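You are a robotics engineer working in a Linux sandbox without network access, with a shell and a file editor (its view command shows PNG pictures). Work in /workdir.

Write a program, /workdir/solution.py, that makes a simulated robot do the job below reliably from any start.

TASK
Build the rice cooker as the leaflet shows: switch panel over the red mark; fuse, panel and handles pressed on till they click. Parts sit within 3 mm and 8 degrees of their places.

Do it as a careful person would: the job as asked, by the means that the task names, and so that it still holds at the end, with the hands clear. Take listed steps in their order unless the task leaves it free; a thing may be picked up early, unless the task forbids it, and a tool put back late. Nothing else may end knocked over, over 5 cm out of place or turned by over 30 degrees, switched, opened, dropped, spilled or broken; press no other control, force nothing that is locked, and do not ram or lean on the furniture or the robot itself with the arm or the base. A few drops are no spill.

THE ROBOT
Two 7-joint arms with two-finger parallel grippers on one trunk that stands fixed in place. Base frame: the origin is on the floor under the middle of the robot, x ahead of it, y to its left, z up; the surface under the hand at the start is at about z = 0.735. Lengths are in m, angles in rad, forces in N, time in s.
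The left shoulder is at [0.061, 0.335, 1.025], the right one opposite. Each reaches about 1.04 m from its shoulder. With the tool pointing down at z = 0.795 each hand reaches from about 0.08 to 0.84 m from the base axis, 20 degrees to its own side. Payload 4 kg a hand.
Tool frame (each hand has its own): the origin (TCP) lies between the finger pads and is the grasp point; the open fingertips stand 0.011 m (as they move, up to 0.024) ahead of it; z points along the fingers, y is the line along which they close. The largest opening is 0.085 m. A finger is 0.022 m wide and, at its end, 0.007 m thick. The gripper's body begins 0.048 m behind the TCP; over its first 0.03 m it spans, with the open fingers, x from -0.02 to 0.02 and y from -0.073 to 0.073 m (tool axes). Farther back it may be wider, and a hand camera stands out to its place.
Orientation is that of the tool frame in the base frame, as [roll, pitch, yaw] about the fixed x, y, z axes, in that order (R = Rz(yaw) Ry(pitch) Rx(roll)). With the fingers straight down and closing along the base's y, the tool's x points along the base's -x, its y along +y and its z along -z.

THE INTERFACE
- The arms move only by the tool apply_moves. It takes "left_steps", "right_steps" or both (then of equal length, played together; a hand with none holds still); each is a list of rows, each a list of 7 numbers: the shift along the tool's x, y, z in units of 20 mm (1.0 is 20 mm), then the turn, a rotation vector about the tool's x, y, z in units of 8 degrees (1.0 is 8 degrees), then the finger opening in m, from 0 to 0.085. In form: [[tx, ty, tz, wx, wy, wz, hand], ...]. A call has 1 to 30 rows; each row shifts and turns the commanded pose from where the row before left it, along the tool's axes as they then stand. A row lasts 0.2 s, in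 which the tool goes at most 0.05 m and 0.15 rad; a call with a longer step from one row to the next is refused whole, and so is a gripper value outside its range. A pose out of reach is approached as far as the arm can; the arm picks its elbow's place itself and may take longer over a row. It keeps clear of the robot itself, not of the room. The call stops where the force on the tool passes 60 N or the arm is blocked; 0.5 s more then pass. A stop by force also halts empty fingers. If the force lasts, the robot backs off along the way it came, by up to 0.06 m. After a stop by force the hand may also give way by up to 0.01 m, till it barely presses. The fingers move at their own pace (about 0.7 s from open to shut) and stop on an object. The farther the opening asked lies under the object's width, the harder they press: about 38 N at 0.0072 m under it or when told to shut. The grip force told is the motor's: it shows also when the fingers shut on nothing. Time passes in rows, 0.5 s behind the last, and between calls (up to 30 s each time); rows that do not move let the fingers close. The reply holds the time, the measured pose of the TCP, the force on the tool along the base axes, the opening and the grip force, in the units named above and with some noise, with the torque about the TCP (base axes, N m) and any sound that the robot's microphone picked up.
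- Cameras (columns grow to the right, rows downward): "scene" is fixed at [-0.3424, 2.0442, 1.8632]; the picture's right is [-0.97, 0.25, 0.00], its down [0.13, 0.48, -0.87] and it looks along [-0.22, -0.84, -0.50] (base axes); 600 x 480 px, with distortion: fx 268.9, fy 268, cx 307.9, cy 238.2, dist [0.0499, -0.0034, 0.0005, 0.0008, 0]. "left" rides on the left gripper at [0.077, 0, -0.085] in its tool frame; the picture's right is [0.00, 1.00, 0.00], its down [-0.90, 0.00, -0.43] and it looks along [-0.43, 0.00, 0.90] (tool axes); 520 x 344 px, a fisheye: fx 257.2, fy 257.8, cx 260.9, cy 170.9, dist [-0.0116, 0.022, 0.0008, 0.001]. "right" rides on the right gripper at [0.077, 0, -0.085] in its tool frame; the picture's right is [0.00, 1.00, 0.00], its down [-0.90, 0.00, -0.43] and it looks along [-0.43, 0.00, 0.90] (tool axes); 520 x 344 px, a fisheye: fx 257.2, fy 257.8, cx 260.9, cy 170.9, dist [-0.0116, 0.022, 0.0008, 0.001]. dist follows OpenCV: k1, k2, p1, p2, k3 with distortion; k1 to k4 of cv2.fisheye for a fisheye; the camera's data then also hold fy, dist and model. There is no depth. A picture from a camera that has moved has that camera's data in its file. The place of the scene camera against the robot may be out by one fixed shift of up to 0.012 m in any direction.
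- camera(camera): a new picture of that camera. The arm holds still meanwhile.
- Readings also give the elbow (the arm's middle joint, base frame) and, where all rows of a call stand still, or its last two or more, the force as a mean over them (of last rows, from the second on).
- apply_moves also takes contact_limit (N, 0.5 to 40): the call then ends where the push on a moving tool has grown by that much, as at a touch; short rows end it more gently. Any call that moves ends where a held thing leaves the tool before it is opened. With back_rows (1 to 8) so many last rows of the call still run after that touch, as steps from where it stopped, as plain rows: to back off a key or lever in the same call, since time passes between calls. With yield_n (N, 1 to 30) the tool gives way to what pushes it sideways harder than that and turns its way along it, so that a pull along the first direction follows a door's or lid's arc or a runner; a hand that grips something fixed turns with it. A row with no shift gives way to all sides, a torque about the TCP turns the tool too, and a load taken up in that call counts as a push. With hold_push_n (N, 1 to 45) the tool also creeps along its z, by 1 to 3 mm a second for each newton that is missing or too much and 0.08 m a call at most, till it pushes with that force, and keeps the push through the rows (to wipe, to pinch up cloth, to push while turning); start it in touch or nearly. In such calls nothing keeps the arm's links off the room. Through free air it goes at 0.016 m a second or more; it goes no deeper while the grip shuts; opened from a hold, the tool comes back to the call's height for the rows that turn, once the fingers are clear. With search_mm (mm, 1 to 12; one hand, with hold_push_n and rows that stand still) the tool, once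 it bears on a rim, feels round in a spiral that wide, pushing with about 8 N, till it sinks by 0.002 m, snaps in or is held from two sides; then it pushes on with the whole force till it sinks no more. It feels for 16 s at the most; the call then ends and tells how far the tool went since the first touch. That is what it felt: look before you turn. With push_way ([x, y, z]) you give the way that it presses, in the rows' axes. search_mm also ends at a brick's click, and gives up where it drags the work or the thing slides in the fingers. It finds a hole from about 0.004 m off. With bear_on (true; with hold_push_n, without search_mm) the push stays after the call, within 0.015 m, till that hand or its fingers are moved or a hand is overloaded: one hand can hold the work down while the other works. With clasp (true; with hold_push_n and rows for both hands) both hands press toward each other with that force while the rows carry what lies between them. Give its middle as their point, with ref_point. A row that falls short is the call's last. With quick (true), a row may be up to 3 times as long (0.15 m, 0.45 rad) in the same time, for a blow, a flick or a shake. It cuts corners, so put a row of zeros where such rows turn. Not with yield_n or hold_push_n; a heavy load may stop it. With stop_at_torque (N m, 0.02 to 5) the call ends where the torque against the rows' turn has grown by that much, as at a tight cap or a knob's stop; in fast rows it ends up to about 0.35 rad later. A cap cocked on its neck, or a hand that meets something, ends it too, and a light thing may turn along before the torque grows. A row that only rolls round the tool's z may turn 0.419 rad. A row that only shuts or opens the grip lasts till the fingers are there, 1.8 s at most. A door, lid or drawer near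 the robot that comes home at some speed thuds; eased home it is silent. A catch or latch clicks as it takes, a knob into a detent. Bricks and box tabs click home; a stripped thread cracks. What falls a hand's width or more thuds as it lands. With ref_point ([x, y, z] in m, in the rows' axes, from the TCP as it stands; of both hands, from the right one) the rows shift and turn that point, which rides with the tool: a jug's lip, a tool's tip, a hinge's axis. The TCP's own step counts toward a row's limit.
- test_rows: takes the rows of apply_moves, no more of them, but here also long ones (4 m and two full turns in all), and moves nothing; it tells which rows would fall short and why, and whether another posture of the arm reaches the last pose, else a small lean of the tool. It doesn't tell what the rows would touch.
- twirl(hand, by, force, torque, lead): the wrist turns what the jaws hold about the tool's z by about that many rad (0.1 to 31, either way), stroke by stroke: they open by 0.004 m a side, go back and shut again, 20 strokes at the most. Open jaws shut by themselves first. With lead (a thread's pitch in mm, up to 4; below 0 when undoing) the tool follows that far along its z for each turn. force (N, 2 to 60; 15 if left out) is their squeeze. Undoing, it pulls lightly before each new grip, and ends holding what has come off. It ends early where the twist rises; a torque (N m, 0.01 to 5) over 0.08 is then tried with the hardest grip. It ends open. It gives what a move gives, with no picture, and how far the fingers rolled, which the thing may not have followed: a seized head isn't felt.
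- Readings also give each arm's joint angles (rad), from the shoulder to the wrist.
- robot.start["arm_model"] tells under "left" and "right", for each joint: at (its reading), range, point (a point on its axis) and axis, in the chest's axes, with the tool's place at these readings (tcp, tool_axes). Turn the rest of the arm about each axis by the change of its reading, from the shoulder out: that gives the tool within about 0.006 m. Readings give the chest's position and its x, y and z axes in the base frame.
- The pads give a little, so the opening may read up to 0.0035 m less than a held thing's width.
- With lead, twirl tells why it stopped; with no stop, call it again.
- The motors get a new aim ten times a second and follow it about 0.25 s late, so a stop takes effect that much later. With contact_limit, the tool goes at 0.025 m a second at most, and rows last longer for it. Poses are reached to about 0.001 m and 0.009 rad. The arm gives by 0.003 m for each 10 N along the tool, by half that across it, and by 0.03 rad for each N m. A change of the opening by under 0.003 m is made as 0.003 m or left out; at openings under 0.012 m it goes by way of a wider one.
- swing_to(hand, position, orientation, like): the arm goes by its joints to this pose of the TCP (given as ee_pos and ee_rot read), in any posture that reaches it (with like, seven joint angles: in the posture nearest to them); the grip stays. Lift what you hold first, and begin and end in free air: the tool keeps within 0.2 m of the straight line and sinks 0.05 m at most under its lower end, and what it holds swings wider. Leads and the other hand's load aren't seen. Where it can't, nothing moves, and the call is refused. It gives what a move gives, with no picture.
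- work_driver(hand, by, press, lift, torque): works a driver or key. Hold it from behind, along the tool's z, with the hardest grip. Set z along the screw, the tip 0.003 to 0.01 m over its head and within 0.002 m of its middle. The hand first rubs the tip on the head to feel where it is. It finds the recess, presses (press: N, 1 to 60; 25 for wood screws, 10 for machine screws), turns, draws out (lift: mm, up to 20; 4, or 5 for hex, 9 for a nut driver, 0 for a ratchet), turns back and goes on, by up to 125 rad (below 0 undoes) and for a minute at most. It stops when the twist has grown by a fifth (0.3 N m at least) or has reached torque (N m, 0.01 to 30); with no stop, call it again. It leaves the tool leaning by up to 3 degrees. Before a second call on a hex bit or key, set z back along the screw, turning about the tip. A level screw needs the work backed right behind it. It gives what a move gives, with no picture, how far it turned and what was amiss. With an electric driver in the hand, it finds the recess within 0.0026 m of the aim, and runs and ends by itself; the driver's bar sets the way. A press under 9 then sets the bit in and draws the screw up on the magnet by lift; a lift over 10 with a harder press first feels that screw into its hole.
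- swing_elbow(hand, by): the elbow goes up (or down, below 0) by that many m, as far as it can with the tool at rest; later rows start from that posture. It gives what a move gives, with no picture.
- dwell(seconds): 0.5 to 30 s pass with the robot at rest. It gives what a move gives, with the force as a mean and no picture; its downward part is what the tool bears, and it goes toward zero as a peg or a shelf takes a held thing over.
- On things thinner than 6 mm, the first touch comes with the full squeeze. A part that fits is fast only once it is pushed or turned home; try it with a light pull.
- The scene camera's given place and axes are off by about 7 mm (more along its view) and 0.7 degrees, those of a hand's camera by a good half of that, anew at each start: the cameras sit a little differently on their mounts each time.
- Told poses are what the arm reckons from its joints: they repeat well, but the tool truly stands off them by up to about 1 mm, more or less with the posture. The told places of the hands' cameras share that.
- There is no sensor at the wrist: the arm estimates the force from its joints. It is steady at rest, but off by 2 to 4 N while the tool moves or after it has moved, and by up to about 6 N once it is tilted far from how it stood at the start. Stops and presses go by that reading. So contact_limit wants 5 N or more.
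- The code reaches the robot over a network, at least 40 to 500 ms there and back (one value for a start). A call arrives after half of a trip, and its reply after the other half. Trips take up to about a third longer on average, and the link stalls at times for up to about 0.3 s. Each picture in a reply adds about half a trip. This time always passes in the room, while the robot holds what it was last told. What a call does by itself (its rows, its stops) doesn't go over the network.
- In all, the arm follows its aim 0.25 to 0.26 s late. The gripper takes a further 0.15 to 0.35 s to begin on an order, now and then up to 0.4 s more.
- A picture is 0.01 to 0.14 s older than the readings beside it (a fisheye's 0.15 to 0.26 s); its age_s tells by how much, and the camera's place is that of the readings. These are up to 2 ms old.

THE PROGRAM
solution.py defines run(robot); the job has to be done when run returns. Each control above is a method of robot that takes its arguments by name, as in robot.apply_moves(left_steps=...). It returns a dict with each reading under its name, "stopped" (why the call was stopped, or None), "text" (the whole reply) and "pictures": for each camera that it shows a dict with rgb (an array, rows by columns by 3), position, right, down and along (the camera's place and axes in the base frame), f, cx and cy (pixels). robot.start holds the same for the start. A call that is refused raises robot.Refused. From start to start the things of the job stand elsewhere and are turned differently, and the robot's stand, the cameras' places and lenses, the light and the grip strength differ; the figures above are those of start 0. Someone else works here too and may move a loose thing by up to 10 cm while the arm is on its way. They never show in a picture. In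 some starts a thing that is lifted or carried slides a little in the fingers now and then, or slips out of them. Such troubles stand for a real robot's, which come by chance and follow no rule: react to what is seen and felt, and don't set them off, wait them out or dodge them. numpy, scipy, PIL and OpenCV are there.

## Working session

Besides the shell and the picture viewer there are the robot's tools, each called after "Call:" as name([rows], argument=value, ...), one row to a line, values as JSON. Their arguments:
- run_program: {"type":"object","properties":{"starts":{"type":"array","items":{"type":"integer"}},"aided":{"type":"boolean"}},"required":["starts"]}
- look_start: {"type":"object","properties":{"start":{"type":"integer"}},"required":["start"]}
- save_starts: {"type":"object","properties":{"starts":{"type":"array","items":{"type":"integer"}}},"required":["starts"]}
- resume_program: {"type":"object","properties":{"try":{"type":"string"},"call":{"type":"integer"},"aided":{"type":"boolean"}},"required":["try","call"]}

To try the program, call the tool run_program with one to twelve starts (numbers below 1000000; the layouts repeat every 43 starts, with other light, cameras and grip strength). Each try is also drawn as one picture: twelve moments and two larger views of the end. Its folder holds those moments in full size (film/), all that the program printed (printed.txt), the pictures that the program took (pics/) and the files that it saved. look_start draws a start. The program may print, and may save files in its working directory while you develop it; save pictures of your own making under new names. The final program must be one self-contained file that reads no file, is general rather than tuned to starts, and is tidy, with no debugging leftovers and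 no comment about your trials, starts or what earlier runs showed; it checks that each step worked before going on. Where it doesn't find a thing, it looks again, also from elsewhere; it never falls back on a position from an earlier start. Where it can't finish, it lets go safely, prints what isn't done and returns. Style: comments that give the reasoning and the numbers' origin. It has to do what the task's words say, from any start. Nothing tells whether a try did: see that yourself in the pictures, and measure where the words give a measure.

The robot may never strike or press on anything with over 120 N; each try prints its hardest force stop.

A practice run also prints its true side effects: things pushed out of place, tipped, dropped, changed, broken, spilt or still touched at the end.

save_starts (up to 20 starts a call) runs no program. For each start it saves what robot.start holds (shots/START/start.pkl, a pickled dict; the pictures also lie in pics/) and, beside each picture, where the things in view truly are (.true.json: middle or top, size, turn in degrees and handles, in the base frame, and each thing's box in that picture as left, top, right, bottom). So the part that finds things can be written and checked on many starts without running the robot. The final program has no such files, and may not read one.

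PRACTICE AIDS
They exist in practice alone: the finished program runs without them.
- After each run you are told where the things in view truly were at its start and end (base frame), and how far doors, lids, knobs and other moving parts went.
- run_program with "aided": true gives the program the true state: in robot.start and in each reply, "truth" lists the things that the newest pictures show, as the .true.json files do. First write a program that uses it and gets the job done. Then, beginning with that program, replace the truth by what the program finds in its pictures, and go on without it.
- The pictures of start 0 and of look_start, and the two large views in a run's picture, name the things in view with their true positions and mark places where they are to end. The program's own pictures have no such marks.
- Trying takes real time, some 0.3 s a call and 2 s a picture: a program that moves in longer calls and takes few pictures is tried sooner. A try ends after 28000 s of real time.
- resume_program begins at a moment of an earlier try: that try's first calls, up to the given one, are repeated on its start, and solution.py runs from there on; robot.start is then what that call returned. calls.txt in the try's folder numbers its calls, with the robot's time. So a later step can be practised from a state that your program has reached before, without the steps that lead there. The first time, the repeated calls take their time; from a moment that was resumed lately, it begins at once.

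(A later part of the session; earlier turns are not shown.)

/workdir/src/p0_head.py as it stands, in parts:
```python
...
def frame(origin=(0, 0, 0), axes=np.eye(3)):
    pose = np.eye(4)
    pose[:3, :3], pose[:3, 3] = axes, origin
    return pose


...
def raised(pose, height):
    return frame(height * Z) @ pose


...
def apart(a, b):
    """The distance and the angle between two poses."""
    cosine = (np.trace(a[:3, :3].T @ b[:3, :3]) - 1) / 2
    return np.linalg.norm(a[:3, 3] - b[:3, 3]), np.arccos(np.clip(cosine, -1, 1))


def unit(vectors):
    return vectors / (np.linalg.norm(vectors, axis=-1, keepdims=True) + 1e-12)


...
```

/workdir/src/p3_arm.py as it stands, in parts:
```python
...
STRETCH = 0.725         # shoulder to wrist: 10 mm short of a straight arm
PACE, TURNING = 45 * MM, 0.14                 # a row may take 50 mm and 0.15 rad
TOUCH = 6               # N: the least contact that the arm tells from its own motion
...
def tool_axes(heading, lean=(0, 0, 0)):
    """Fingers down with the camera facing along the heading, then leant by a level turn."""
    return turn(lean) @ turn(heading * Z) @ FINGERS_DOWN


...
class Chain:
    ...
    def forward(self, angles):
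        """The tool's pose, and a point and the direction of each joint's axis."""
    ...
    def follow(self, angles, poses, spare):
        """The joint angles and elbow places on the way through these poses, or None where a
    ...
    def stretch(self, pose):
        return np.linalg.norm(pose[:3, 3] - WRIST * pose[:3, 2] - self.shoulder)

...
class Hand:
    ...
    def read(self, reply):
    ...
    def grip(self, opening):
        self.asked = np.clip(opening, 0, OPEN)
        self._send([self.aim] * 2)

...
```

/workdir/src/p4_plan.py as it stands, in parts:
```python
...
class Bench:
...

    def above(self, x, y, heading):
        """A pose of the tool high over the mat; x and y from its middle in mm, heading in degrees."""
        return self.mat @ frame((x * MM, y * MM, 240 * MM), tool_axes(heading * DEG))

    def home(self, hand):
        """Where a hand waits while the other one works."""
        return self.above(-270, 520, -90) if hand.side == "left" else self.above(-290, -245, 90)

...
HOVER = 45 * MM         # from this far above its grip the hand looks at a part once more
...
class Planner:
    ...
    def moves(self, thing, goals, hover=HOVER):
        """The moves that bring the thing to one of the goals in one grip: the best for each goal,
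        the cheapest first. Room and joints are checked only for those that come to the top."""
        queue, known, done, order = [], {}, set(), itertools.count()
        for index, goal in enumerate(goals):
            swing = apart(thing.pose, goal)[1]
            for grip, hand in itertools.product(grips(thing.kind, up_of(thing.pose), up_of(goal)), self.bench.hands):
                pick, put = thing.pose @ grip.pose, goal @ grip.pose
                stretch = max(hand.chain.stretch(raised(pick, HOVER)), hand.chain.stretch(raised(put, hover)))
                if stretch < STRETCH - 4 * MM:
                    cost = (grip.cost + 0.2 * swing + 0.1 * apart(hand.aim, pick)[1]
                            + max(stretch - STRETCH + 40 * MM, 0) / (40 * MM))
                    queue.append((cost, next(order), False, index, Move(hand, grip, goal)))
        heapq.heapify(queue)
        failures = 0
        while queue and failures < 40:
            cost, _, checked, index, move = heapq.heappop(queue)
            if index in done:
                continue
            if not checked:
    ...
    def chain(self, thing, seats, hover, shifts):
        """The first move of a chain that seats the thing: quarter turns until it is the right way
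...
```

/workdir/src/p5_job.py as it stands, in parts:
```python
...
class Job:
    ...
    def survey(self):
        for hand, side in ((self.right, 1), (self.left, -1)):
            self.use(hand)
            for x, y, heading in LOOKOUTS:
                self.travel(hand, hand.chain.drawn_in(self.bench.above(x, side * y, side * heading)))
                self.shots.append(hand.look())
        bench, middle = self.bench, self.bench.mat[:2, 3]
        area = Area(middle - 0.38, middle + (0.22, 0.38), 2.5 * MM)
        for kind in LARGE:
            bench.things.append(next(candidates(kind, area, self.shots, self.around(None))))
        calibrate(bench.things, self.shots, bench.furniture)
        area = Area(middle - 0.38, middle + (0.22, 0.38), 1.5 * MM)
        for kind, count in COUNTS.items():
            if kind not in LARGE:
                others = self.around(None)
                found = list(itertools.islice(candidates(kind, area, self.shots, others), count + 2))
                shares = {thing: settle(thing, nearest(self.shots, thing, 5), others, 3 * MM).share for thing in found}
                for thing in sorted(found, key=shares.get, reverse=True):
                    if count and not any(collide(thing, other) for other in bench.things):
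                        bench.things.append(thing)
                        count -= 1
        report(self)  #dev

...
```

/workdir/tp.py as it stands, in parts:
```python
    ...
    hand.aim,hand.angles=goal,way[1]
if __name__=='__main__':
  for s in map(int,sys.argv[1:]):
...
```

```bash
cd /workdir && python - <<'EOF'
s=open('src/p4_plan.py').read()
def rep(a,b):
    global s
    assert s.count(a)==1,(s.count(a),a)
    s=s.replace(a,b)
rep('''    def above(self, x, y, heading):
        """A pose of the tool high over the mat; x and y from its middle in mm, heading in degrees."""
        return self.mat @ frame((x * MM, y * MM, 240 * MM), tool_axes(heading * DEG))
''','''    def above(self, x, y, z, heading):
        """A pose of the tool over the mat; from its middle in mm, heading in degrees."""
        return self.mat @ frame(np.array([x, y, z]) * MM, tool_axes(heading * DEG))
''')
rep('''        """Where a hand waits while the other one works."""
        return self.above(-270, 520, -90) if hand.side == "left" else self.above(-290, -245, 90)''',
'''        """Where a hand waits while the other one works: aside, but far enough out that the
        upper arm does not stand upright, where the shoulder's joints line up."""
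        return self.above(-200, 520, 170, -90) if hand.side == "left" else self.above(-225, -250, 170, 90)''')
rep('''                stretch = max(hand.chain.stretch(raised(pick, HOVER)), hand.chain.stretch(raised(put, hover)))
                if stretch < STRETCH - 4 * MM:
                    cost = (grip.cost + 0.2 * swing + 0.1 * apart(hand.aim, pick)[1]
                            + max(stretch - STRETCH + 40 * MM, 0) / (40 * MM))''',
'''                stretches = hand.chain.stretch(raised(pick, HOVER)), hand.chain.stretch(raised(put, hover))
                leeway = min(STRETCH - max(stretches), min(stretches) - FOLDED)
                if leeway > 4 * MM:
                    cost = (grip.cost + 0.2 * swing + 0.1 * apart(hand.aim, pick)[1]
                            + max(1 - leeway / (40 * MM), 0))''')
open('src/p4_plan.py','w').write(s)
s=open('src/p3_arm.py').read()
rep('''PACE, TURNING''','''FOLDED = 0.315          # the same with the elbow 0.2 rad short of its limit
PACE, TURNING''')
open('src/p3_arm.py','w').write(s)
s=open('src/p5_job.py').read()
rep("self.bench.above(x, side * y, side * heading)","self.bench.above(x, side * y, 240, side * heading)")
open('src/p5_job.py','w').write(s)
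s=open('tp.py').read()
rep("if __name__","""def lift(h):
    for _ in range(60):
        tool,pts,ax=h.chain.forward(h.angles)
        e,w=pts[[3,5]]-h.chain.shoulder
        off=e@unit(np.cross(w,Z))
        if _==0 and abs(off)<.06 or abs(off)<.005: return
        n=np.linalg.svd(np.c_[np.cross(ax,tool[:3,3]-pts),ax].T)[2][-1]
        if h.chain.forward(h.angles+.01*n)[1][3,2]<pts[3,2]: n=-n
        r=h.chain.follow(h.angles+.04*n,[h.aim],0)
        if r is None: return
        h.angles=r[0]
if __name__""")
rep("            seats=[","            for h in hands: lift(h)\n            seats=[")
open('tp.py','w').write(s)
EOF
(timeout 570 python tp.py 1 2 3 4 5 6 7 8 9 10 > v/tp1.txt 2>&1 & timeout 570 python tp.py 11 12 13 14 15 16 17 18 19 0 > v/tp2.txt 2>&1; wait); cat v/tp1.txt v/tp2.txt | cut -c1-130
```

```text
== start 1 14 things
missing thermal fuse
  switch panel   down right w56 [ 738. -236.  743.] h93 l0 -> [383.  -4. 743.] h93 l0 gap 3.0 2.9 plan 3.9s
  switch panel   down right w56 [355.  -5. 743.] h93 l0 -> [378.  10. 743.] h123 l0 gap 4.5 2.9 plan 16.2s
  switch panel   down left  w46 [355.  -5. 743.] h-147 l35 -> [355.  -5. 735.] h-150 l55 gap 3.4 14.5 plan 0.4s
== start 2 14 things
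missing ceramic post
  thermal fuse   down left  w26 [447.  47. 741.] h-85 l40 -> [360.   0. 735.] h-120 l50 gap 2.4 1.8 plan 0.1s
  switch panel   down right w56 [ 547. -223.  743.] h85 l0 -> [385.  12. 743.] h115 l0 gap 4.5 2.9 plan 8.2s
  switch panel   down left  w46 [360.   0. 743.] h-155 l35 -> [360.   0. 735.] h-150 l55 gap 3.4 14.5 plan 0.4s
  FAIL lid [ 465. -403.  756.] 21.8
== start 3 15 things
  thermal fuse   down right w26 [ 732. -108.  741.] h46 l7 -> [441.   1. 741.] h46 l7 gap 5.1 4.5 plan 2.4s
  thermal fuse   down left  w26 [435.  -5. 741.] h-134 l55 -> [435.  -5. 735.] h-120 l35 gap 2.1 1.9 plan 0.2s
== start 4 14 things
  thermal fuse   down right w16 [799. -67. 741.] h67 l28 -> [452. -13. 741.] h67 l28 gap 4.5 4.2 plan 3.9s
  thermal fuse   down right w26 [445. -10. 741.] h-23 l45 -> [425. -10. 735.] h-30 l45 gap 2.3 1.8 plan 0.2s
missing sensor spring
  switch panel   down right w56 [ 517. -215.  743.] h54 l0 -> [382.   6. 743.] h54 l0 gap 4.5 2.9 plan 3.3s
  switch panel   down right w46 [405. -10. 743.] h-36 l35 -> [405. -10. 735.] h-30 l55 gap 3.4 14.5 plan 0.5s
== start 5 15 things
  thermal fuse   down right w26 [536.  35. 741.] h94 l35 -> [515.  45. 735.] h150 l55 gap 2.4 1.8 plan 0.1s
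  switch panel   down right w56 [ 720. -236.  743.] h137 l14 -> [336. -15. 743.] h137 l14 gap 4.4 2.8 plan 1.1s
  switch panel   down left  w46 [355.   5. 743.] h-133 l35 -> [355.   5. 735.] h-120 l55 gap 3.4 30.0 plan 0.5s
== start 6 15 things
  thermal fuse   down left  w26 [615.  19. 741.] h-94 l0 -> [359.  87. 741.] h-94 l0 gap 3.5 4.5 plan 2.4s
  thermal fuse   down left  w26 [360.  95. 741.] h86 l55 -> [360.  95. 735.] h90 l35 gap 2.1 1.9 plan 0.2s
  switch panel   down right w46 [ 681. -244.  743.] h77 l7 -> [354. -32. 743.] h77 l7 gap 3.8 2.5 plan 0.9s
  switch panel   down left  w46 [360.  -5. 743.] h-103 l35 -> [360.  -5. 735.] h-120 l55 gap 3.4 30.0 plan 0.5s
== start 7 15 things
  thermal fuse   down right w26 [ 760. -129.  741.] h137 l45 -> [375.  15. 735.] h150 l45 gap 2.3 1.8 plan 0.2s
  FAIL switch panel [ 768. -234.  743.] 11.6
== start 8 15 things
  thermal fuse   down right w26 [790. -83. 741.] h50 l35 -> [425. -25. 735.] h120 l55 gap 2.4 1.8 plan 0.4s
  switch panel   down right w46 [ 770. -222.  743.] h-130 l14 -> [423.  16. 743.] h-130 l14 gap 3.7 2.5 plan 3.2s
  switch panel   down left  w46 [405.  -5. 743.] h-130 l35 -> [405.  -5. 735.] h-120 l55 gap 3.4 14.5 plan 0.4s
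== start 9 15 things
  thermal fuse   down left  w26 [446. -15. 741.] h-129 l45 -> [435.  10. 735.] h-150 l45 gap 2.3 1.8 plan 0.3s
  side handle    down right w22 [ 548. -227.  743.] h40 l7 -> [455.  10. 735.] h40 l7 gap 6.9 6.4 plan 0.5s
  switch panel   down right w46 [ 739. -155.  743.] h-158 l7 -> [421.   0. 743.] h-158 l7 gap 3.8 2.5 plan 3.2s
  switch panel   down left  w46 [395. -10. 743.] h-158 l35 -> [395. -10. 735.] h-150 l55 gap 3.4 14.5 plan 0.4s
   NO WAY right
== start 10 14 things
missing ceramic post
  thermal fuse   down right w26 [ 761. -274.  741.] h101 l0 -> [358.   3. 741.] h101 l0 gap 5.1 4.5 plan 0.5s
  thermal fuse   down right w26 [360.  -5. 741.] h101 l35 -> [360.  -5. 735.] h120 l55 gap 2.4 1.8 plan 0.2s
  switch panel   down left  w46 [ 481. -171.  743.] h172 l55 -> [360.  -5. 735.] h180 l35 gap 2.8 23.6 plan 1.7s
== start 11 15 things
   NO WAY right
  thermal fuse   down right w26 [ 735. -103.  741.] h170 l7 -> [352.  -4. 741.] h170 l7 gap 5.1 4.5 plan 0.3s
  thermal fuse   down right w26 [360.  -5. 741.] h170 l45 -> [360.  -5. 735.] h150 l45 gap 2.3 1.8 plan 0.1s
  FAIL switch arm [730.  -5. 739.] 0.9
  side handle    down left  w22 [556.  46. 743.] h-55 l0 -> [420.  -5. 735.] h-55 l0 gap 6.9 6.4 plan 0.6s
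  switch panel   down right w56 [ 739. -171.  743.] h28 l0 -> [387.  20. 743.] h28 l0 gap 4.5 2.9 plan 6.9s
  switch panel   down right w46 [400.  -5. 743.] h-62 l35 -> [400.  -5. 735.] h-60 l55 gap 3.4 14.5 plan 0.5s
== start 12 13 things
missing ceramic post
  thermal fuse   down right w26 [ 711. -259.  741.] h107 l0 -> [403.  13. 741.] h107 l0 gap 5.1 4.5 plan 0.5s
  thermal fuse   down right w26 [405.   5. 741.] h107 l45 -> [405.   5. 735.] h120 l45 gap 2.3 1.8 plan 0.1s
missing pot sensor
  switch panel   down right w46 [ 509. -290.  743.] h-166 l0 -> [378. -22. 743.] h-166 l0 gap 3.8 2.6 plan 2.2s
  switch panel   down right w46 [405. -15. 743.] h-166 l35 -> [405. -15. 735.] h150 l55 gap 3.4 30.0 plan 0.4s
== start 13 14 things
missing thermal fuse
  FAIL switch panel [802. -58. 743.] 2.7
== start 14 15 things
  thermal fuse   down right w16 [ 757. -209.  741.] h6 l7 -> [356. -43. 741.] h6 l7 gap 4.6 4.2 plan 0.4s
  thermal fuse   down left  w26 [355. -35. 741.] h-84 l35 -> [355. -35. 735.] h-120 l55 gap 2.4 1.8 plan 0.5s
  switch panel   down left  w46 [ 409. -266.  743.] h-110 l0 -> [365.  11. 743.] h-110 l0 gap 3.8 2.6 plan 5.0s
  switch panel   down left  w46 [355. -15. 743.] h-110 l40 -> [355. -15. 735.] h-120 l50 gap 3.3 7.3 plan 0.4s
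== start 15 15 things
  thermal fuse   down right w26 [494.  13. 741.] h66 l40 -> [395.  10. 735.] h120 l50 gap 2.4 1.8 plan 0.2s
  switch panel   down left  w46 [ 383. -135.  743.] h-123 l0 -> [370.  13. 743.] h-123 l0 gap 3.8 2.6 plan 2.5s
  switch panel   down left  w46 [355. -10. 743.] h-123 l35 -> [355. -10. 735.] h-120 l55 gap 3.4 14.5 plan 0.4s
== start 16 15 things
  thermal fuse   down right w26 [ 748. -252.  741.] h94 l0 -> [354.  -2. 741.] h94 l0 gap 5.1 4.5 plan 1.0s
  thermal fuse   down right w26 [355. -10. 741.] h94 l35 -> [355. -10. 735.] h120 l55 gap 2.4 1.8 plan 0.2s
  switch panel   down right w46 [ 417. -303.  743.] h75 l45 -> [355. -10. 735.] h120 l45 gap 3.1 30.0 plan 1.1s
== start 17 15 things
  thermal fuse   down left  w26 [525. -68. 741.] h-113 l45 -> [525. -25. 735.] h-150 l45 gap 2.3 1.8 plan 0.1s
  FAIL switch panel [806. -77. 743.] 6.1
== start 18 15 things
  thermal fuse   down right w16 [721. -35. 741.] h78 l14 -> [367. -92. 741.] h108 l14 gap 4.6 4.2 plan 0.4s
  thermal fuse   down left  w26 [375. -90. 741.] h-162 l45 -> [375. -90. 735.] h-150 l45 gap 2.3 1.8 plan 0.1s
  switch panel   down right w46 [538.  15. 743.] h-8 l0 -> [407.  14. 743.] h-8 l0 gap 3.8 2.6 plan 1.0s
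  switch panel   down right w46 [435.  10. 743.] h-8 l35 -> [415.  10. 735.] h-30 l55 gap 3.4 14.5 plan 0.7s
== start 19 15 things
  thermal fuse   down right w26 [ 660. -239.  741.] h-59 l0 -> [356.   2. 741.] h-59 l0 gap 5.1 4.5 plan 1.2s
  thermal fuse   down right w26 [360.  -5. 741.] h-59 l50 -> [360.  -5. 735.] h-60 l40 gap 2.2 1.9 plan 0.1s
  switch panel   down right w56 [ 540. -226.  743.] h-136 l0 -> [341.  15. 743.] h-136 l0 gap 4.5 2.9 plan 3.3s
  switch panel   down right w46 [360.  -5. 743.] h-46 l35 -> [360.  -5. 735.] h-60 l55 gap 3.4 14.5 plan 0.4s
  FAIL lid [ 435. -397.  756.] 84.9
== start 0 15 things
  thermal fuse   down right w26 [753. -69. 741.] h157 l14 -> [413.  33. 741.] h157 l14 gap 5.1 4.5 plan 0.3s
  thermal fuse   down right w26 [420.  30. 741.] h157 l40 -> [420.  30. 735.] h150 l50 gap 2.4 1.8 plan 0.1s
  switch panel   down left  w46 [482. -70. 743.] h-25 l45 -> [380. -10. 735.] h-0 l45 gap 3.1 30.0 plan 0.6s
```

```bash
cd /workdir && ls && wc -l src/*.py && cat build.py && cat src/p0_head.py src/p1_shapes.py
```

```text
build.py
cal.pkl
cal0.pkl
dl.py
fix_l0.npy
fix_r0.npy
geo.py
kin.py
lib.py
m1.py
m2.py
m3.py
m4.py
m5.py
meas.py
mont.py
pics
raw.py
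runs
shots
solution.py
src
start0
t1.py
t2.py
t3.py
tc.py
tf.py
tf2.py
tg.py
tm.py
tp.py
v
xlib.py
  144 src/dev.py
   85 src/p0_head.py
  348 src/p1_shapes.py
  227 src/p2_vision.py
  182 src/p2b_find.py
  165 src/p3_arm.py
  252 src/p4_plan.py
  283 src/p5_job.py
   77 src/x.py
 1763 total
import sys
parts=sys.argv[1:]
open('/workdir/solution.py','w').write(''.join(open(f'/workdir/src/{p}.py').read() for p in parts))
"""Build the rice cooker of the leaflet, part by part.

The program keeps a model of the bench: every part is a few boxes and tubes with a pose.
The hand cameras find the parts by their outlines and colours, and each pose is fitted
anew just before the part is gripped or something is put on it. A small planner chooses
hand, grip and way so that nothing is touched; a part that lies on its side, or that no
single grip can bring to its seat, is first stood on a free spot of the bench. Every part
is looked at in its seat before the next one is fetched.

Lengths are in metres (MM turns millimetres into them), poses are 4 x 4 matrices in the
robot's base frame.
"""
import copy
import heapq
import itertools
from collections import namedtuple
from functools import cache, cached_property

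import cv2
import numpy as np
from scipy.spatial.transform import Rotation

MM = 0.001
DEG = np.pi / 180
X, Y, Z = np.eye(3)
BENCH_Z = 0.735                       # the top of the bench, as the task gives it


class Trouble(Exception):
    """A step did not come off; the text says what was seen or felt."""


# ---------------------------------------------------------------- poses

def turn(vector):
    """The rotation matrix of a rotation vector."""
    return cv2.Rodrigues(np.asarray(vector, float))[0]


def turn_vector(matrix):
    return Rotation.from_matrix(matrix).as_rotvec()


def frame(origin=(0, 0, 0), axes=np.eye(3)):
    pose = np.eye(4)
    pose[:3, :3], pose[:3, 3] = axes, origin
    return pose


def spin(angle):
    return frame(axes=turn(angle * Z))


def raised(pose, height):
    return frame(height * Z) @ pose


def inverse(pose):
    return frame(-pose[:3, :3].T @ pose[:3, 3], pose[:3, :3].T)


def carry(pose, points):
    """Points given in the pose's own axes, in the outer frame."""
    return points @ pose[:3, :3].T + pose[:3, 3]


def nudged(pose, step, axes, pivot):
    """The pose shifted by step[:3] and turned about the pivot by step[3:], both in these axes."""
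    rotation = turn(axes @ step[3:])
    return frame(pivot - rotation @ pivot + axes @ step[:3], rotation) @ pose


def apart(a, b):
    """The distance and the angle between two poses."""
    cosine = (np.trace(a[:3, :3].T @ b[:3, :3]) - 1) / 2
    return np.linalg.norm(a[:3, 3] - b[:3, 3]), np.arccos(np.clip(cosine, -1, 1))


def unit(vectors):
    return vectors / (np.linalg.norm(vectors, axis=-1, keepdims=True) + 1e-12)


def polar(radius, degrees):
    return radius * np.cos(degrees * DEG), radius * np.sin(degrees * DEG)


# ---------------------------------------------------------------- shapes (built from millimetres)
# An edge sample is a row of seven numbers: a point, the tangent there, and a polarity:
# +1 where the inside of the outline is the brighter side, -1 the darker, 0 if it varies.

def line(start, end, polarity=0):
    start, end = np.array(start) * MM, np.array(end) * MM
    count = int(np.clip(np.linalg.norm(end - start) / (2 * MM), 3, 16))
    share = (np.arange(count)[:, None] + 1) / (count + 1)
    return np.c_[start + share * (end - start), np.tile([*unit(end - start), polarity], (count, 1))]


def circle(radius, z, at=(0, 0), polarity=0):
    count = int(np.clip(3 * radius, 12, 90))
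    angle = np.arange(count) * 2 * np.pi / count
    cos, sin, one = np.cos(angle), np.sin(angle), np.ones(count)
    return np.c_[np.c_[at[0] + radius * cos, at[1] + radius * sin, z * one] * MM,
                 -sin, cos, 0 * one, polarity * one]


def rectangle(xs, ys, z, polarity=0):
    corners = [(xs[0], ys[0], z), (xs[1], ys[0], z), (xs[1], ys[1], z), (xs[0], ys[1], z)]
    return np.vstack([line(corners[i - 1], corners[i], polarity) for i in range(4)])


def slab(low, high, eye, rays):
    """Where rays enter and leave the space between two values of each coordinate."""
    rays = np.where(np.abs(rays) < 1e-9, 1e-9, rays)
    first, second = (low - eye) / rays, (high - eye) / rays
    return np.minimum(first, second), np.maximum(first, second)


SKIN = 0.3 * MM     # rays meet a solid this far under its surface, so it does not hide its own edges


class Box:
    def __init__(self, xs, ys, zs):
        self.spans = [sorted(xs), sorted(ys), sorted(zs)]
        self.low, self.high = np.array(self.spans).T * MM

    def distance(self, points):
        out = np.maximum(self.low - points, points - self.high)
        return np.linalg.norm(np.maximum(out, 0), axis=1) + np.minimum(out.max(1), 0)

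    def hit(self, eye, rays):
        """How far each ray goes before it meets the solid."""
        enter, leave = slab(self.low + SKIN, self.high - SKIN, eye, rays)
        enter, leave = enter.max(1), leave.min(1)
        return np.where((enter < leave) & (leave > 0), enter, np.inf)

    def top(self, polarity):
        xs, ys, zs = self.spans
        return rectangle(xs, ys, zs[1], polarity)

    def edges(self):
        xs, ys, zs = self.spans
        return np.vstack([rectangle(xs, ys, z) for z in zs]
                         + [line((x, y, zs[0]), (x, y, zs[1])) for x in xs for y in ys])


class Tube:
    """An upright cylinder, with a bore or without."""

    def __init__(self, radius, zs, bore=0, at=(0, 0)):
        self.sizes = radius, zs, at
        self.radius, self.bore, self.at = radius * MM, bore * MM, np.array(at) * MM
        self.low = np.r_[self.at - self.radius, zs[0] * MM]
        self.high = np.r_[self.at + self.radius, zs[1] * MM]

    def distance(self, points):
        radius = np.linalg.norm(points[:, :2] - self.at, axis=1)
        across = np.maximum(radius - self.radius, self.bore - radius if self.bore else -1)
        along = np.maximum(self.low[2] - points[:, 2], points[:, 2] - self.high[2])
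        return (np.hypot(np.maximum(across, 0), np.maximum(along, 0))
                + np.minimum(np.maximum(across, along), 0))

    def _within(self, radius, eye, rays):
        offset = eye[:2] - self.at
        square = (rays[:, :2] ** 2).sum(1) + 1e-12
        middle = -rays[:, :2] @ offset / square
        rest = middle ** 2 - (offset @ offset - radius ** 2) / square
        half = np.where(rest > 0, np.sqrt(np.abs(rest)), -np.inf)
        return middle - half, middle + half

    def hit(self, eye, rays):
        enter, leave = slab(self.low[2] + SKIN, self.high[2] - SKIN, eye[2], rays[:, 2])
        near, far = self._within(self.radius - SKIN, eye, rays)
        enter, leave = np.maximum(enter, near), np.minimum(leave, far)
        if self.bore:
            near, far = self._within(self.bore + SKIN, eye, rays)
            enter = np.where((near < enter) & (enter < far), far, enter)
        return np.where((enter < leave) & (leave > 0), enter, np.inf)

    def edges(self):
        radius, zs, at = self.sizes
        return np.vstack([circle(radius, z, at) for z in zs])

    def flanks(self, eye):
        """The two straight lines of its outline, seen from the eye."""
        radius, zs, at = self.sizes
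        offset = eye[:2] - self.at
        heading = np.arctan2(offset[1], offset[0])
        spread = np.arccos(min(1, self.radius / np.linalg.norm(offset)))
        feet = [np.add(at, polar(radius, (heading + side * spread) / DEG)) for side in (-1, 1)]
        return np.vstack([line((*foot, zs[0]), (*foot, zs[1])) for foot in feet])


Pinch = namedtuple("Pinch", "point direction width cost")
Mark = namedtuple("Mark", "normal light dark channel contrast size")


class Kind:
    """A sort of part, upright, with the origin in the middle of its underside.

    solids:  what the hand must keep clear of, and what hides other things
    edges:   what the cameras see of it; flanked are the tubes whose sides show as well
    alike:   the turns that leave it the same; a round part has them in steps of 15 degrees
    pinches: where the fingers may close
    bite:    how far under its top the fingertips may reach, in mm
    rests:   the ways it can lie on the bench besides upright
    spare:   how much wider than the part the fingers come down, in mm
    release: how far they open to let it go, in mm
    marks:   what tells apart the faces that its outline leaves alike
    """

    def __init__(self, name, solids, edges, colour, folds, pinches=(), bite=0, spare=12, release=6,
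                 flanked=(), flips=False, rests=(), marks=()):
        self.name, self.solids, self.colour = name, solids, colour
        self.flanked, self.marks = flanked, marks
        self.edges = np.vstack(edges)
        self.low = np.min([solid.low for solid in solids], axis=0)
        self.high = np.max([solid.high for solid in solids], axis=0)
        self.middle = np.r_[0, 0, self.high[2] / 2]
        self.folds, self.round, self.rests = folds, folds == ROUND, [np.eye(3), *rests]
        self.alike = [spin(2 * np.pi * i / folds) for i in range(folds)]
        if flips:
            over = frame(2 * self.middle, turn(np.pi * X))
            self.alike += [pose @ over for pose in self.alike]
        self.pinches, self.bite, self.spare, self.release = pinches, bite * MM, spare * MM, release * MM
        self.skin = np.vstack([solid.edges()[::2, :3] for solid in solids])
        self.reach = np.linalg.norm(self.skin - self.middle, axis=1).max()
        cloud = np.random.default_rng(0).uniform(self.low, self.high, (3000, 3))
        self.core = cloud[self.distance(cloud) < -0.5 * MM][:80]

    def distance(self, points):
        return np.min([solid.distance(points) for solid in self.solids], axis=0)


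ROUND = 24
RED, GREEN = 0, 1
ON_SIDE, ON_END = turn(np.pi / 2 * X), turn(np.pi / 2 * Y)
HEADINGS = range(0, 360, 15)
PIN_CIRCLE = [polar(42, angle) for angle in (90, 210, 330)]
SOCKET = polar(44, 30)
THERMOSTAT = polar(44, 150)
FRONT_BLADE, FRONT_LEDGE = 91.8, 6      # radius of the blade, height of the ledge under it
SIDE_BLADE, SIDE_LEDGE = 95, 68


def pinch(x, y, degrees, width, cost=0):
    return Pinch(np.array([x, y, 0]) * MM, np.array([*polar(1, degrees), 0]), width * MM, cost)


def across(width):
    """Pinches through the axis of a round part."""
    return [pinch(0, 0, angle, width) for angle in HEADINGS if angle < 180]


def on_wall(inner, outer):
    """Pinches with one finger on either side of a ring."""
    return [pinch(*polar((inner + outer) / 2, angle), angle, outer - inner) for angle in HEADINGS]


def under_flange(wall, flange, overhang, width, lean):
    """Pinches on a flanged rim. Upright pads would touch the flange alone, and the pot would
    swing about it; so they lean until the outer fingertip props the wall below."""
    pinches = []
    for angle in HEADINGS:
        out = np.array([*polar(1, angle), 0])
        direction = np.cos(lean * DEG) * out - np.sin(lean * DEG) * Z
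        tip = wall * out + (flange - overhang / np.tan(lean * DEG)) * Z - width / 2 * direction
        pinches.append(Pinch(tip * MM, direction, width * MM, 0))
    return pinches


def patch(xs, ys, zs):
    return np.array(list(itertools.product(xs, ys, zs))) * MM


def block(name, length, width, height, colour, folds, **more):
    """A grip 4 mm off the middle keeps the fingers farther from the shell's wall."""
    box = Box((-length / 2, length / 2), (-width / 2, width / 2), (0, height))
    pinches = [pinch(0, 0, 0, length), pinch(0, 0, 90, width),
               Pinch(np.array([0, 0, height / 2]) * MM, Z, height * MM, 0),
               *[pinch(0, y, 0, length, 0.3) for y in (-4, 4)]]
    return Kind(name, [box], [box.edges()], colour, folds, pinches, **more)


# All sizes were triangulated from close pictures of the parts.
# The base's red mark, the shell's front ledge and the switch arm's bar point along -y.
SOCKET_BOX = Box((SOCKET[0] - 16.4, SOCKET[0] + 16.4), (SOCKET[1] - 9.4, SOCKET[1] + 9.4), (8, 14))
BASE = Kind(
    "base",
    [Tube(81, (0, 8)), Tube(81, (8, 16), 72), Tube(76.5, (16, 26), 72), Tube(4.8, (8, 26)),
     Tube(8, (8, 18.7), at=THERMOSTAT), *[Tube(3, (8, 18), at=pin) for pin in PIN_CIRCLE],
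     SOCKET_BOX,
     Box((-9.5, -5.5), (-62, -50), (8, 18)), Box((5.5, 9.5), (-62, -50), (8, 18))],
    [circle(72, 25.7, polarity=-1), circle(72, 8.4, polarity=1), circle(81, 15.7),
     circle(3.6, 26, polarity=1), circle(8, 18.7, THERMOSTAT, 1),
     *[circle(2.2, 18, pin, 1) for pin in PIN_CIRCLE], SOCKET_BOX.top(1)],
    "dark", 1)
POST_TUBE = Tube(7.6, (0, 22), 3.3)
POST = Kind("ceramic post", [POST_TUBE], [POST_TUBE.edges(), circle(3.4, 20.7)], "pale", ROUND,
            across(15.2), bite=15, flanked=[POST_TUBE], flips=True)
LETTERS = patch(range(-10, 11), (-1.5, 0, 1.5), [16])
FUSE = block("thermal fuse", 26, 12, 16, "orange", 2, bite=8, rests=[ON_SIDE],
             marks=[Mark(Z, LETTERS, LETTERS, RED, 0.12, 3 * MM)])
LEVER = Kind(
    "switch arm", [Tube(11, (0, 8), 5.5), Box((-4.5, 4.5), (-67, -9), (0, 8))],
    [circle(11, 8), circle(6.3, 8, polarity=-1), line((-4.5, -12, 8), (-4.5, -67, 8)),
     line((4.5, -67, 8), (4.5, -12, 8)), line((-4.5, -67, 8), (4.5, -67, 8))],
    "pale", 1, [pinch(0, -28, 0, 9), pinch(0, -28, 90, 78, 3)], bite=6)
SPRING_TUBE = Tube(8, (0, 12), 6)
SPRING = Kind("sensor spring", [SPRING_TUBE], [circle(8.05, z, polarity=1) for z in (1, 11.3)],
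              "gold", ROUND, across(16), bite=9, flanked=[SPRING_TUBE], flips=True)
# A flat pad, 22 mm wide, meets the plate's bore 8.3 mm from its middle.
PLATE = Kind(
    "heating plate", [Tube(60, (11, 19), 13.8), *[Tube(3, (0, 11), at=pin) for pin in PIN_CIRCLE]],
    [circle(60, 19), circle(60.2, 11), circle(14.1, 18.7), *[circle(4.2, 19, pin) for pin in PIN_CIRCLE]],
    "pale", 3, on_wall(8.3, 60), bite=9, spare=8)
SENSOR_TUBE = Tube(12.4, (0, 16))
SENSOR = Kind("pot sensor", [SENSOR_TUBE], [SENSOR_TUBE.edges(), circle(3.8, 16)], "pale", ROUND,
              across(24.8), bite=9, flanked=[SENSOR_TUBE])
SHELL_TUBE = Tube(81, (0, 100), 77)
LEDGES = [Box((-20.5, 20.5), (-100, -80), (0, FRONT_LEDGE)),
          *[Box((80 * s, 102 * s), (-15.3, 15.3), (SIDE_LEDGE - 4, SIDE_LEDGE)) for s in (-1, 1)]]
BLADES = [Box((-10, 10), (-FRONT_BLADE - 2, -FRONT_BLADE + 2), (FRONT_LEDGE, 20.6)),
          *[Box((SIDE_BLADE * s - 2.2, SIDE_BLADE * s + 2.2), (-10, 10), (SIDE_LEDGE, 78.6)) for s in (-1, 1)]]
SHELL = Kind(
    "shell", [SHELL_TUBE, *LEDGES, *BLADES],
    [circle(81, 100, polarity=1), circle(77, 99.7, polarity=-1), circle(81, 0), circle(77, 1),
     *[box.top(-1) for box in LEDGES], *[box.top(1) for box in BLADES]],
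    "pale", 1, on_wall(76.2, 81), bite=20, spare=20, flanked=[SHELL_TUBE])
LAMPS = Mark(-Y, patch((-12, -10, 10, 12), [-8], (46, 48)), patch((-19, -2, 2, 19), [-8], (46, 48)), GREEN, 0.4, 8 * MM)
SLOT = Mark(-Z, patch((-19, -17, 17, 19), (-1, 1), [0]), patch((-7, -3, 3, 7), (-1, 1), [0]), RED, 0.15, 8 * MM)
PANEL = block("switch panel", 46, 16, 56, "red", 1, bite=20, rests=[ON_SIDE], marks=[LAMPS, SLOT])
HANDLE = block("side handle", 46, 22, 17, "dark", 2, bite=11)
POT_TUBE = Tube(71.8, (7, 89), 68.7)
POT = Kind(
    "inner pot", [POT_TUBE, Tube(77, (86, 89.4), 68.7), Tube(69, (0, 10))],
    [circle(77, 89.4, polarity=1), circle(68.7, 89, polarity=-1), circle(71.8, 7), circle(68.7, 10)],
    "dark", ROUND, under_flange(71.8, 86, 4.3, 8.5, 20), spare=24, release=20, flanked=[POT_TUBE])
KNOB_TUBE = Tube(15, (31, 42))
LID = Kind(
    "lid", [Tube(66, (0, 8)), Tube(78, (8, 10.6)), Tube(55, (10, 17)), Tube(30, (17, 22)),
            Tube(7, (22, 31)), KNOB_TUBE],
    [circle(78, 10.6), circle(15.3, 42)], "pale", ROUND, across(30), bite=12, spare=16,
    flanked=[KNOB_TUBE])

COUNTS = {SHELL: 1, BASE: 1, POT: 1, LID: 1, PLATE: 1,
          PANEL: 1, FUSE: 1, LEVER: 1, HANDLE: 2, SENSOR: 1, SPRING: 1, POST: 3}
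LARGE = [SHELL, BASE, POT, LID, PLATE]


def obstacle(name, solid):
    return Kind(name, [solid], [solid.edges()], None, 1)


# The furniture keeps its place around the middle of the blue mat (x ahead, y to the left).
MAT_HALF = np.array([185, 350]) * MM
WALL = obstacle("wall", Box((-700, 700), (-500, -385), (-100, 900)))
NEXT_PLACE = obstacle("next workplace", Box((-200, 400), (375, 1000), (0, 70)))
LEAFLET = obstacle("leaflet", Box((0, 60), (-215, 215), (0, 340)))
LEAFLET_ON_MAT = frame((175 * MM, 0, 0), turn(37 * DEG * Y))
IDLE_HAND = obstacle("other hand", Tube(105, (-30, 400)))


class Thing:
    def __init__(self, kind, pose):
        self.kind, self.pose = kind, pose
        self.host = self.seat = None  # what it sits on once it is fitted, and where in that frame
        self.faces_known = not kind.marks

    @property
    def middle(self):
        return carry(self.pose, self.kind.middle)

    def distance(self, points):
        return self.kind.distance(carry(inverse(self.pose), points))

    def hit(self, eye, rays):
        eye, rays = carry(inverse(self.pose), eye), rays @ self.pose[:3, :3]
        enter, leave = slab(self.kind.low, self.kind.high, eye, rays)
        near, length = enter.max(1) < leave.min(1), np.full(len(rays), np.inf)
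        if near.any():
            length[near] = np.min([solid.hit(eye, rays[near]) for solid in self.kind.solids], axis=0)
        return length


def resting(kind, x, y, heading, rest=np.eye(3)):
    """The pose of a part that rests on the bench with its middle over x, y."""
    axes = turn(heading * Z) @ rest
    middle = axes @ kind.middle
    return frame((x - middle[0], y - middle[1], BENCH_Z - (kind.skin @ axes[2]).min()), axes)


# ---------------------------------------------------------------- the gripper

CAMERA = np.array([0.077, 0, -0.085])         # in the tool frame, as the task gives them
CAMERA_AXES = np.array([[0, 1, 0], [-0.9026, 0, -0.4305], [-0.4305, 0, 0.9026]]).T
WRIST = 0.31                                  # from the tool point back to the wrist's middle
PAD = 11 * MM                                 # half a finger's width


def tip_ahead(opening):
    """How far the fingertips stand ahead of the tool point: they swing on 57.5 mm links,
    from 11 mm when open to 24 mm when shut."""
    return np.sqrt(0.0575 ** 2 - (opening / 2 - 0.0055) ** 2) - 0.033


def hand_balls(opening):
    """Balls (x, y, z, radius) that cover the hand, measured in pictures of one hand by the other.
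    The fingers are bare points; all the rest is made some 4 mm too large."""
    half, tip = opening / 2 / MM, tip_ahead(opening) / MM
    balls = [(x, side * (half + y), tip - back, 0)
             for side in (-1, 1) for x in (-11, -4, 4, 11)
             for back, thick in ((0, 7), (5, 9), (11, 11), (18, 13), (26, 14), (36, 15))
             for y in (0, thick)]
    for side, x in itertools.product((-1, 1), (-9, 9)):
        balls += [(x, side * (half + y), tip - 50, 12) for y in (8, 24)]
        balls += [(x, side * y, z, 14) for y, z in ((half / 2 + 42, -58), (60, -80), (30, -60))]
    balls += [(x, y, -60, 13) for x in (-9, 9) for y in (-12, 12)]
    balls += [(0, 0, -85, 30), (-43, -10, -92, 18), (-43, 10, -92, 18), (-43, 0, -108, 22),
              (82, 0, -98, 27), (55, 0, -115, 18), (60, -25, -148, 29), (60, 25, -148, 29)]
    balls += [(0, 0, z, 44) for z in (-125, -160, -195)]
    balls += [(0, 0, z, 56) for z in (-235, -275, -310)]
    return np.array(balls) * MM


def hand_screens(opening):
    """Boxes that hide from the hand's camera what the fingers and their links hide."""
    half, tip = opening / 2 / MM, tip_ahead(opening) / MM
    boxes = [Box((-21, 21), (-78, 78), (-100, tip - 52))]
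    for side in (-1, 1):
        boxes += [Box((-12.5, 12.5), (side * half, side * (half + 15)), (tip - 40, tip + 1.5)),
                  Box((-21, 21), (side * (half - 3), side * (half + 36)), (-60, tip - 36))]
    return boxes
```

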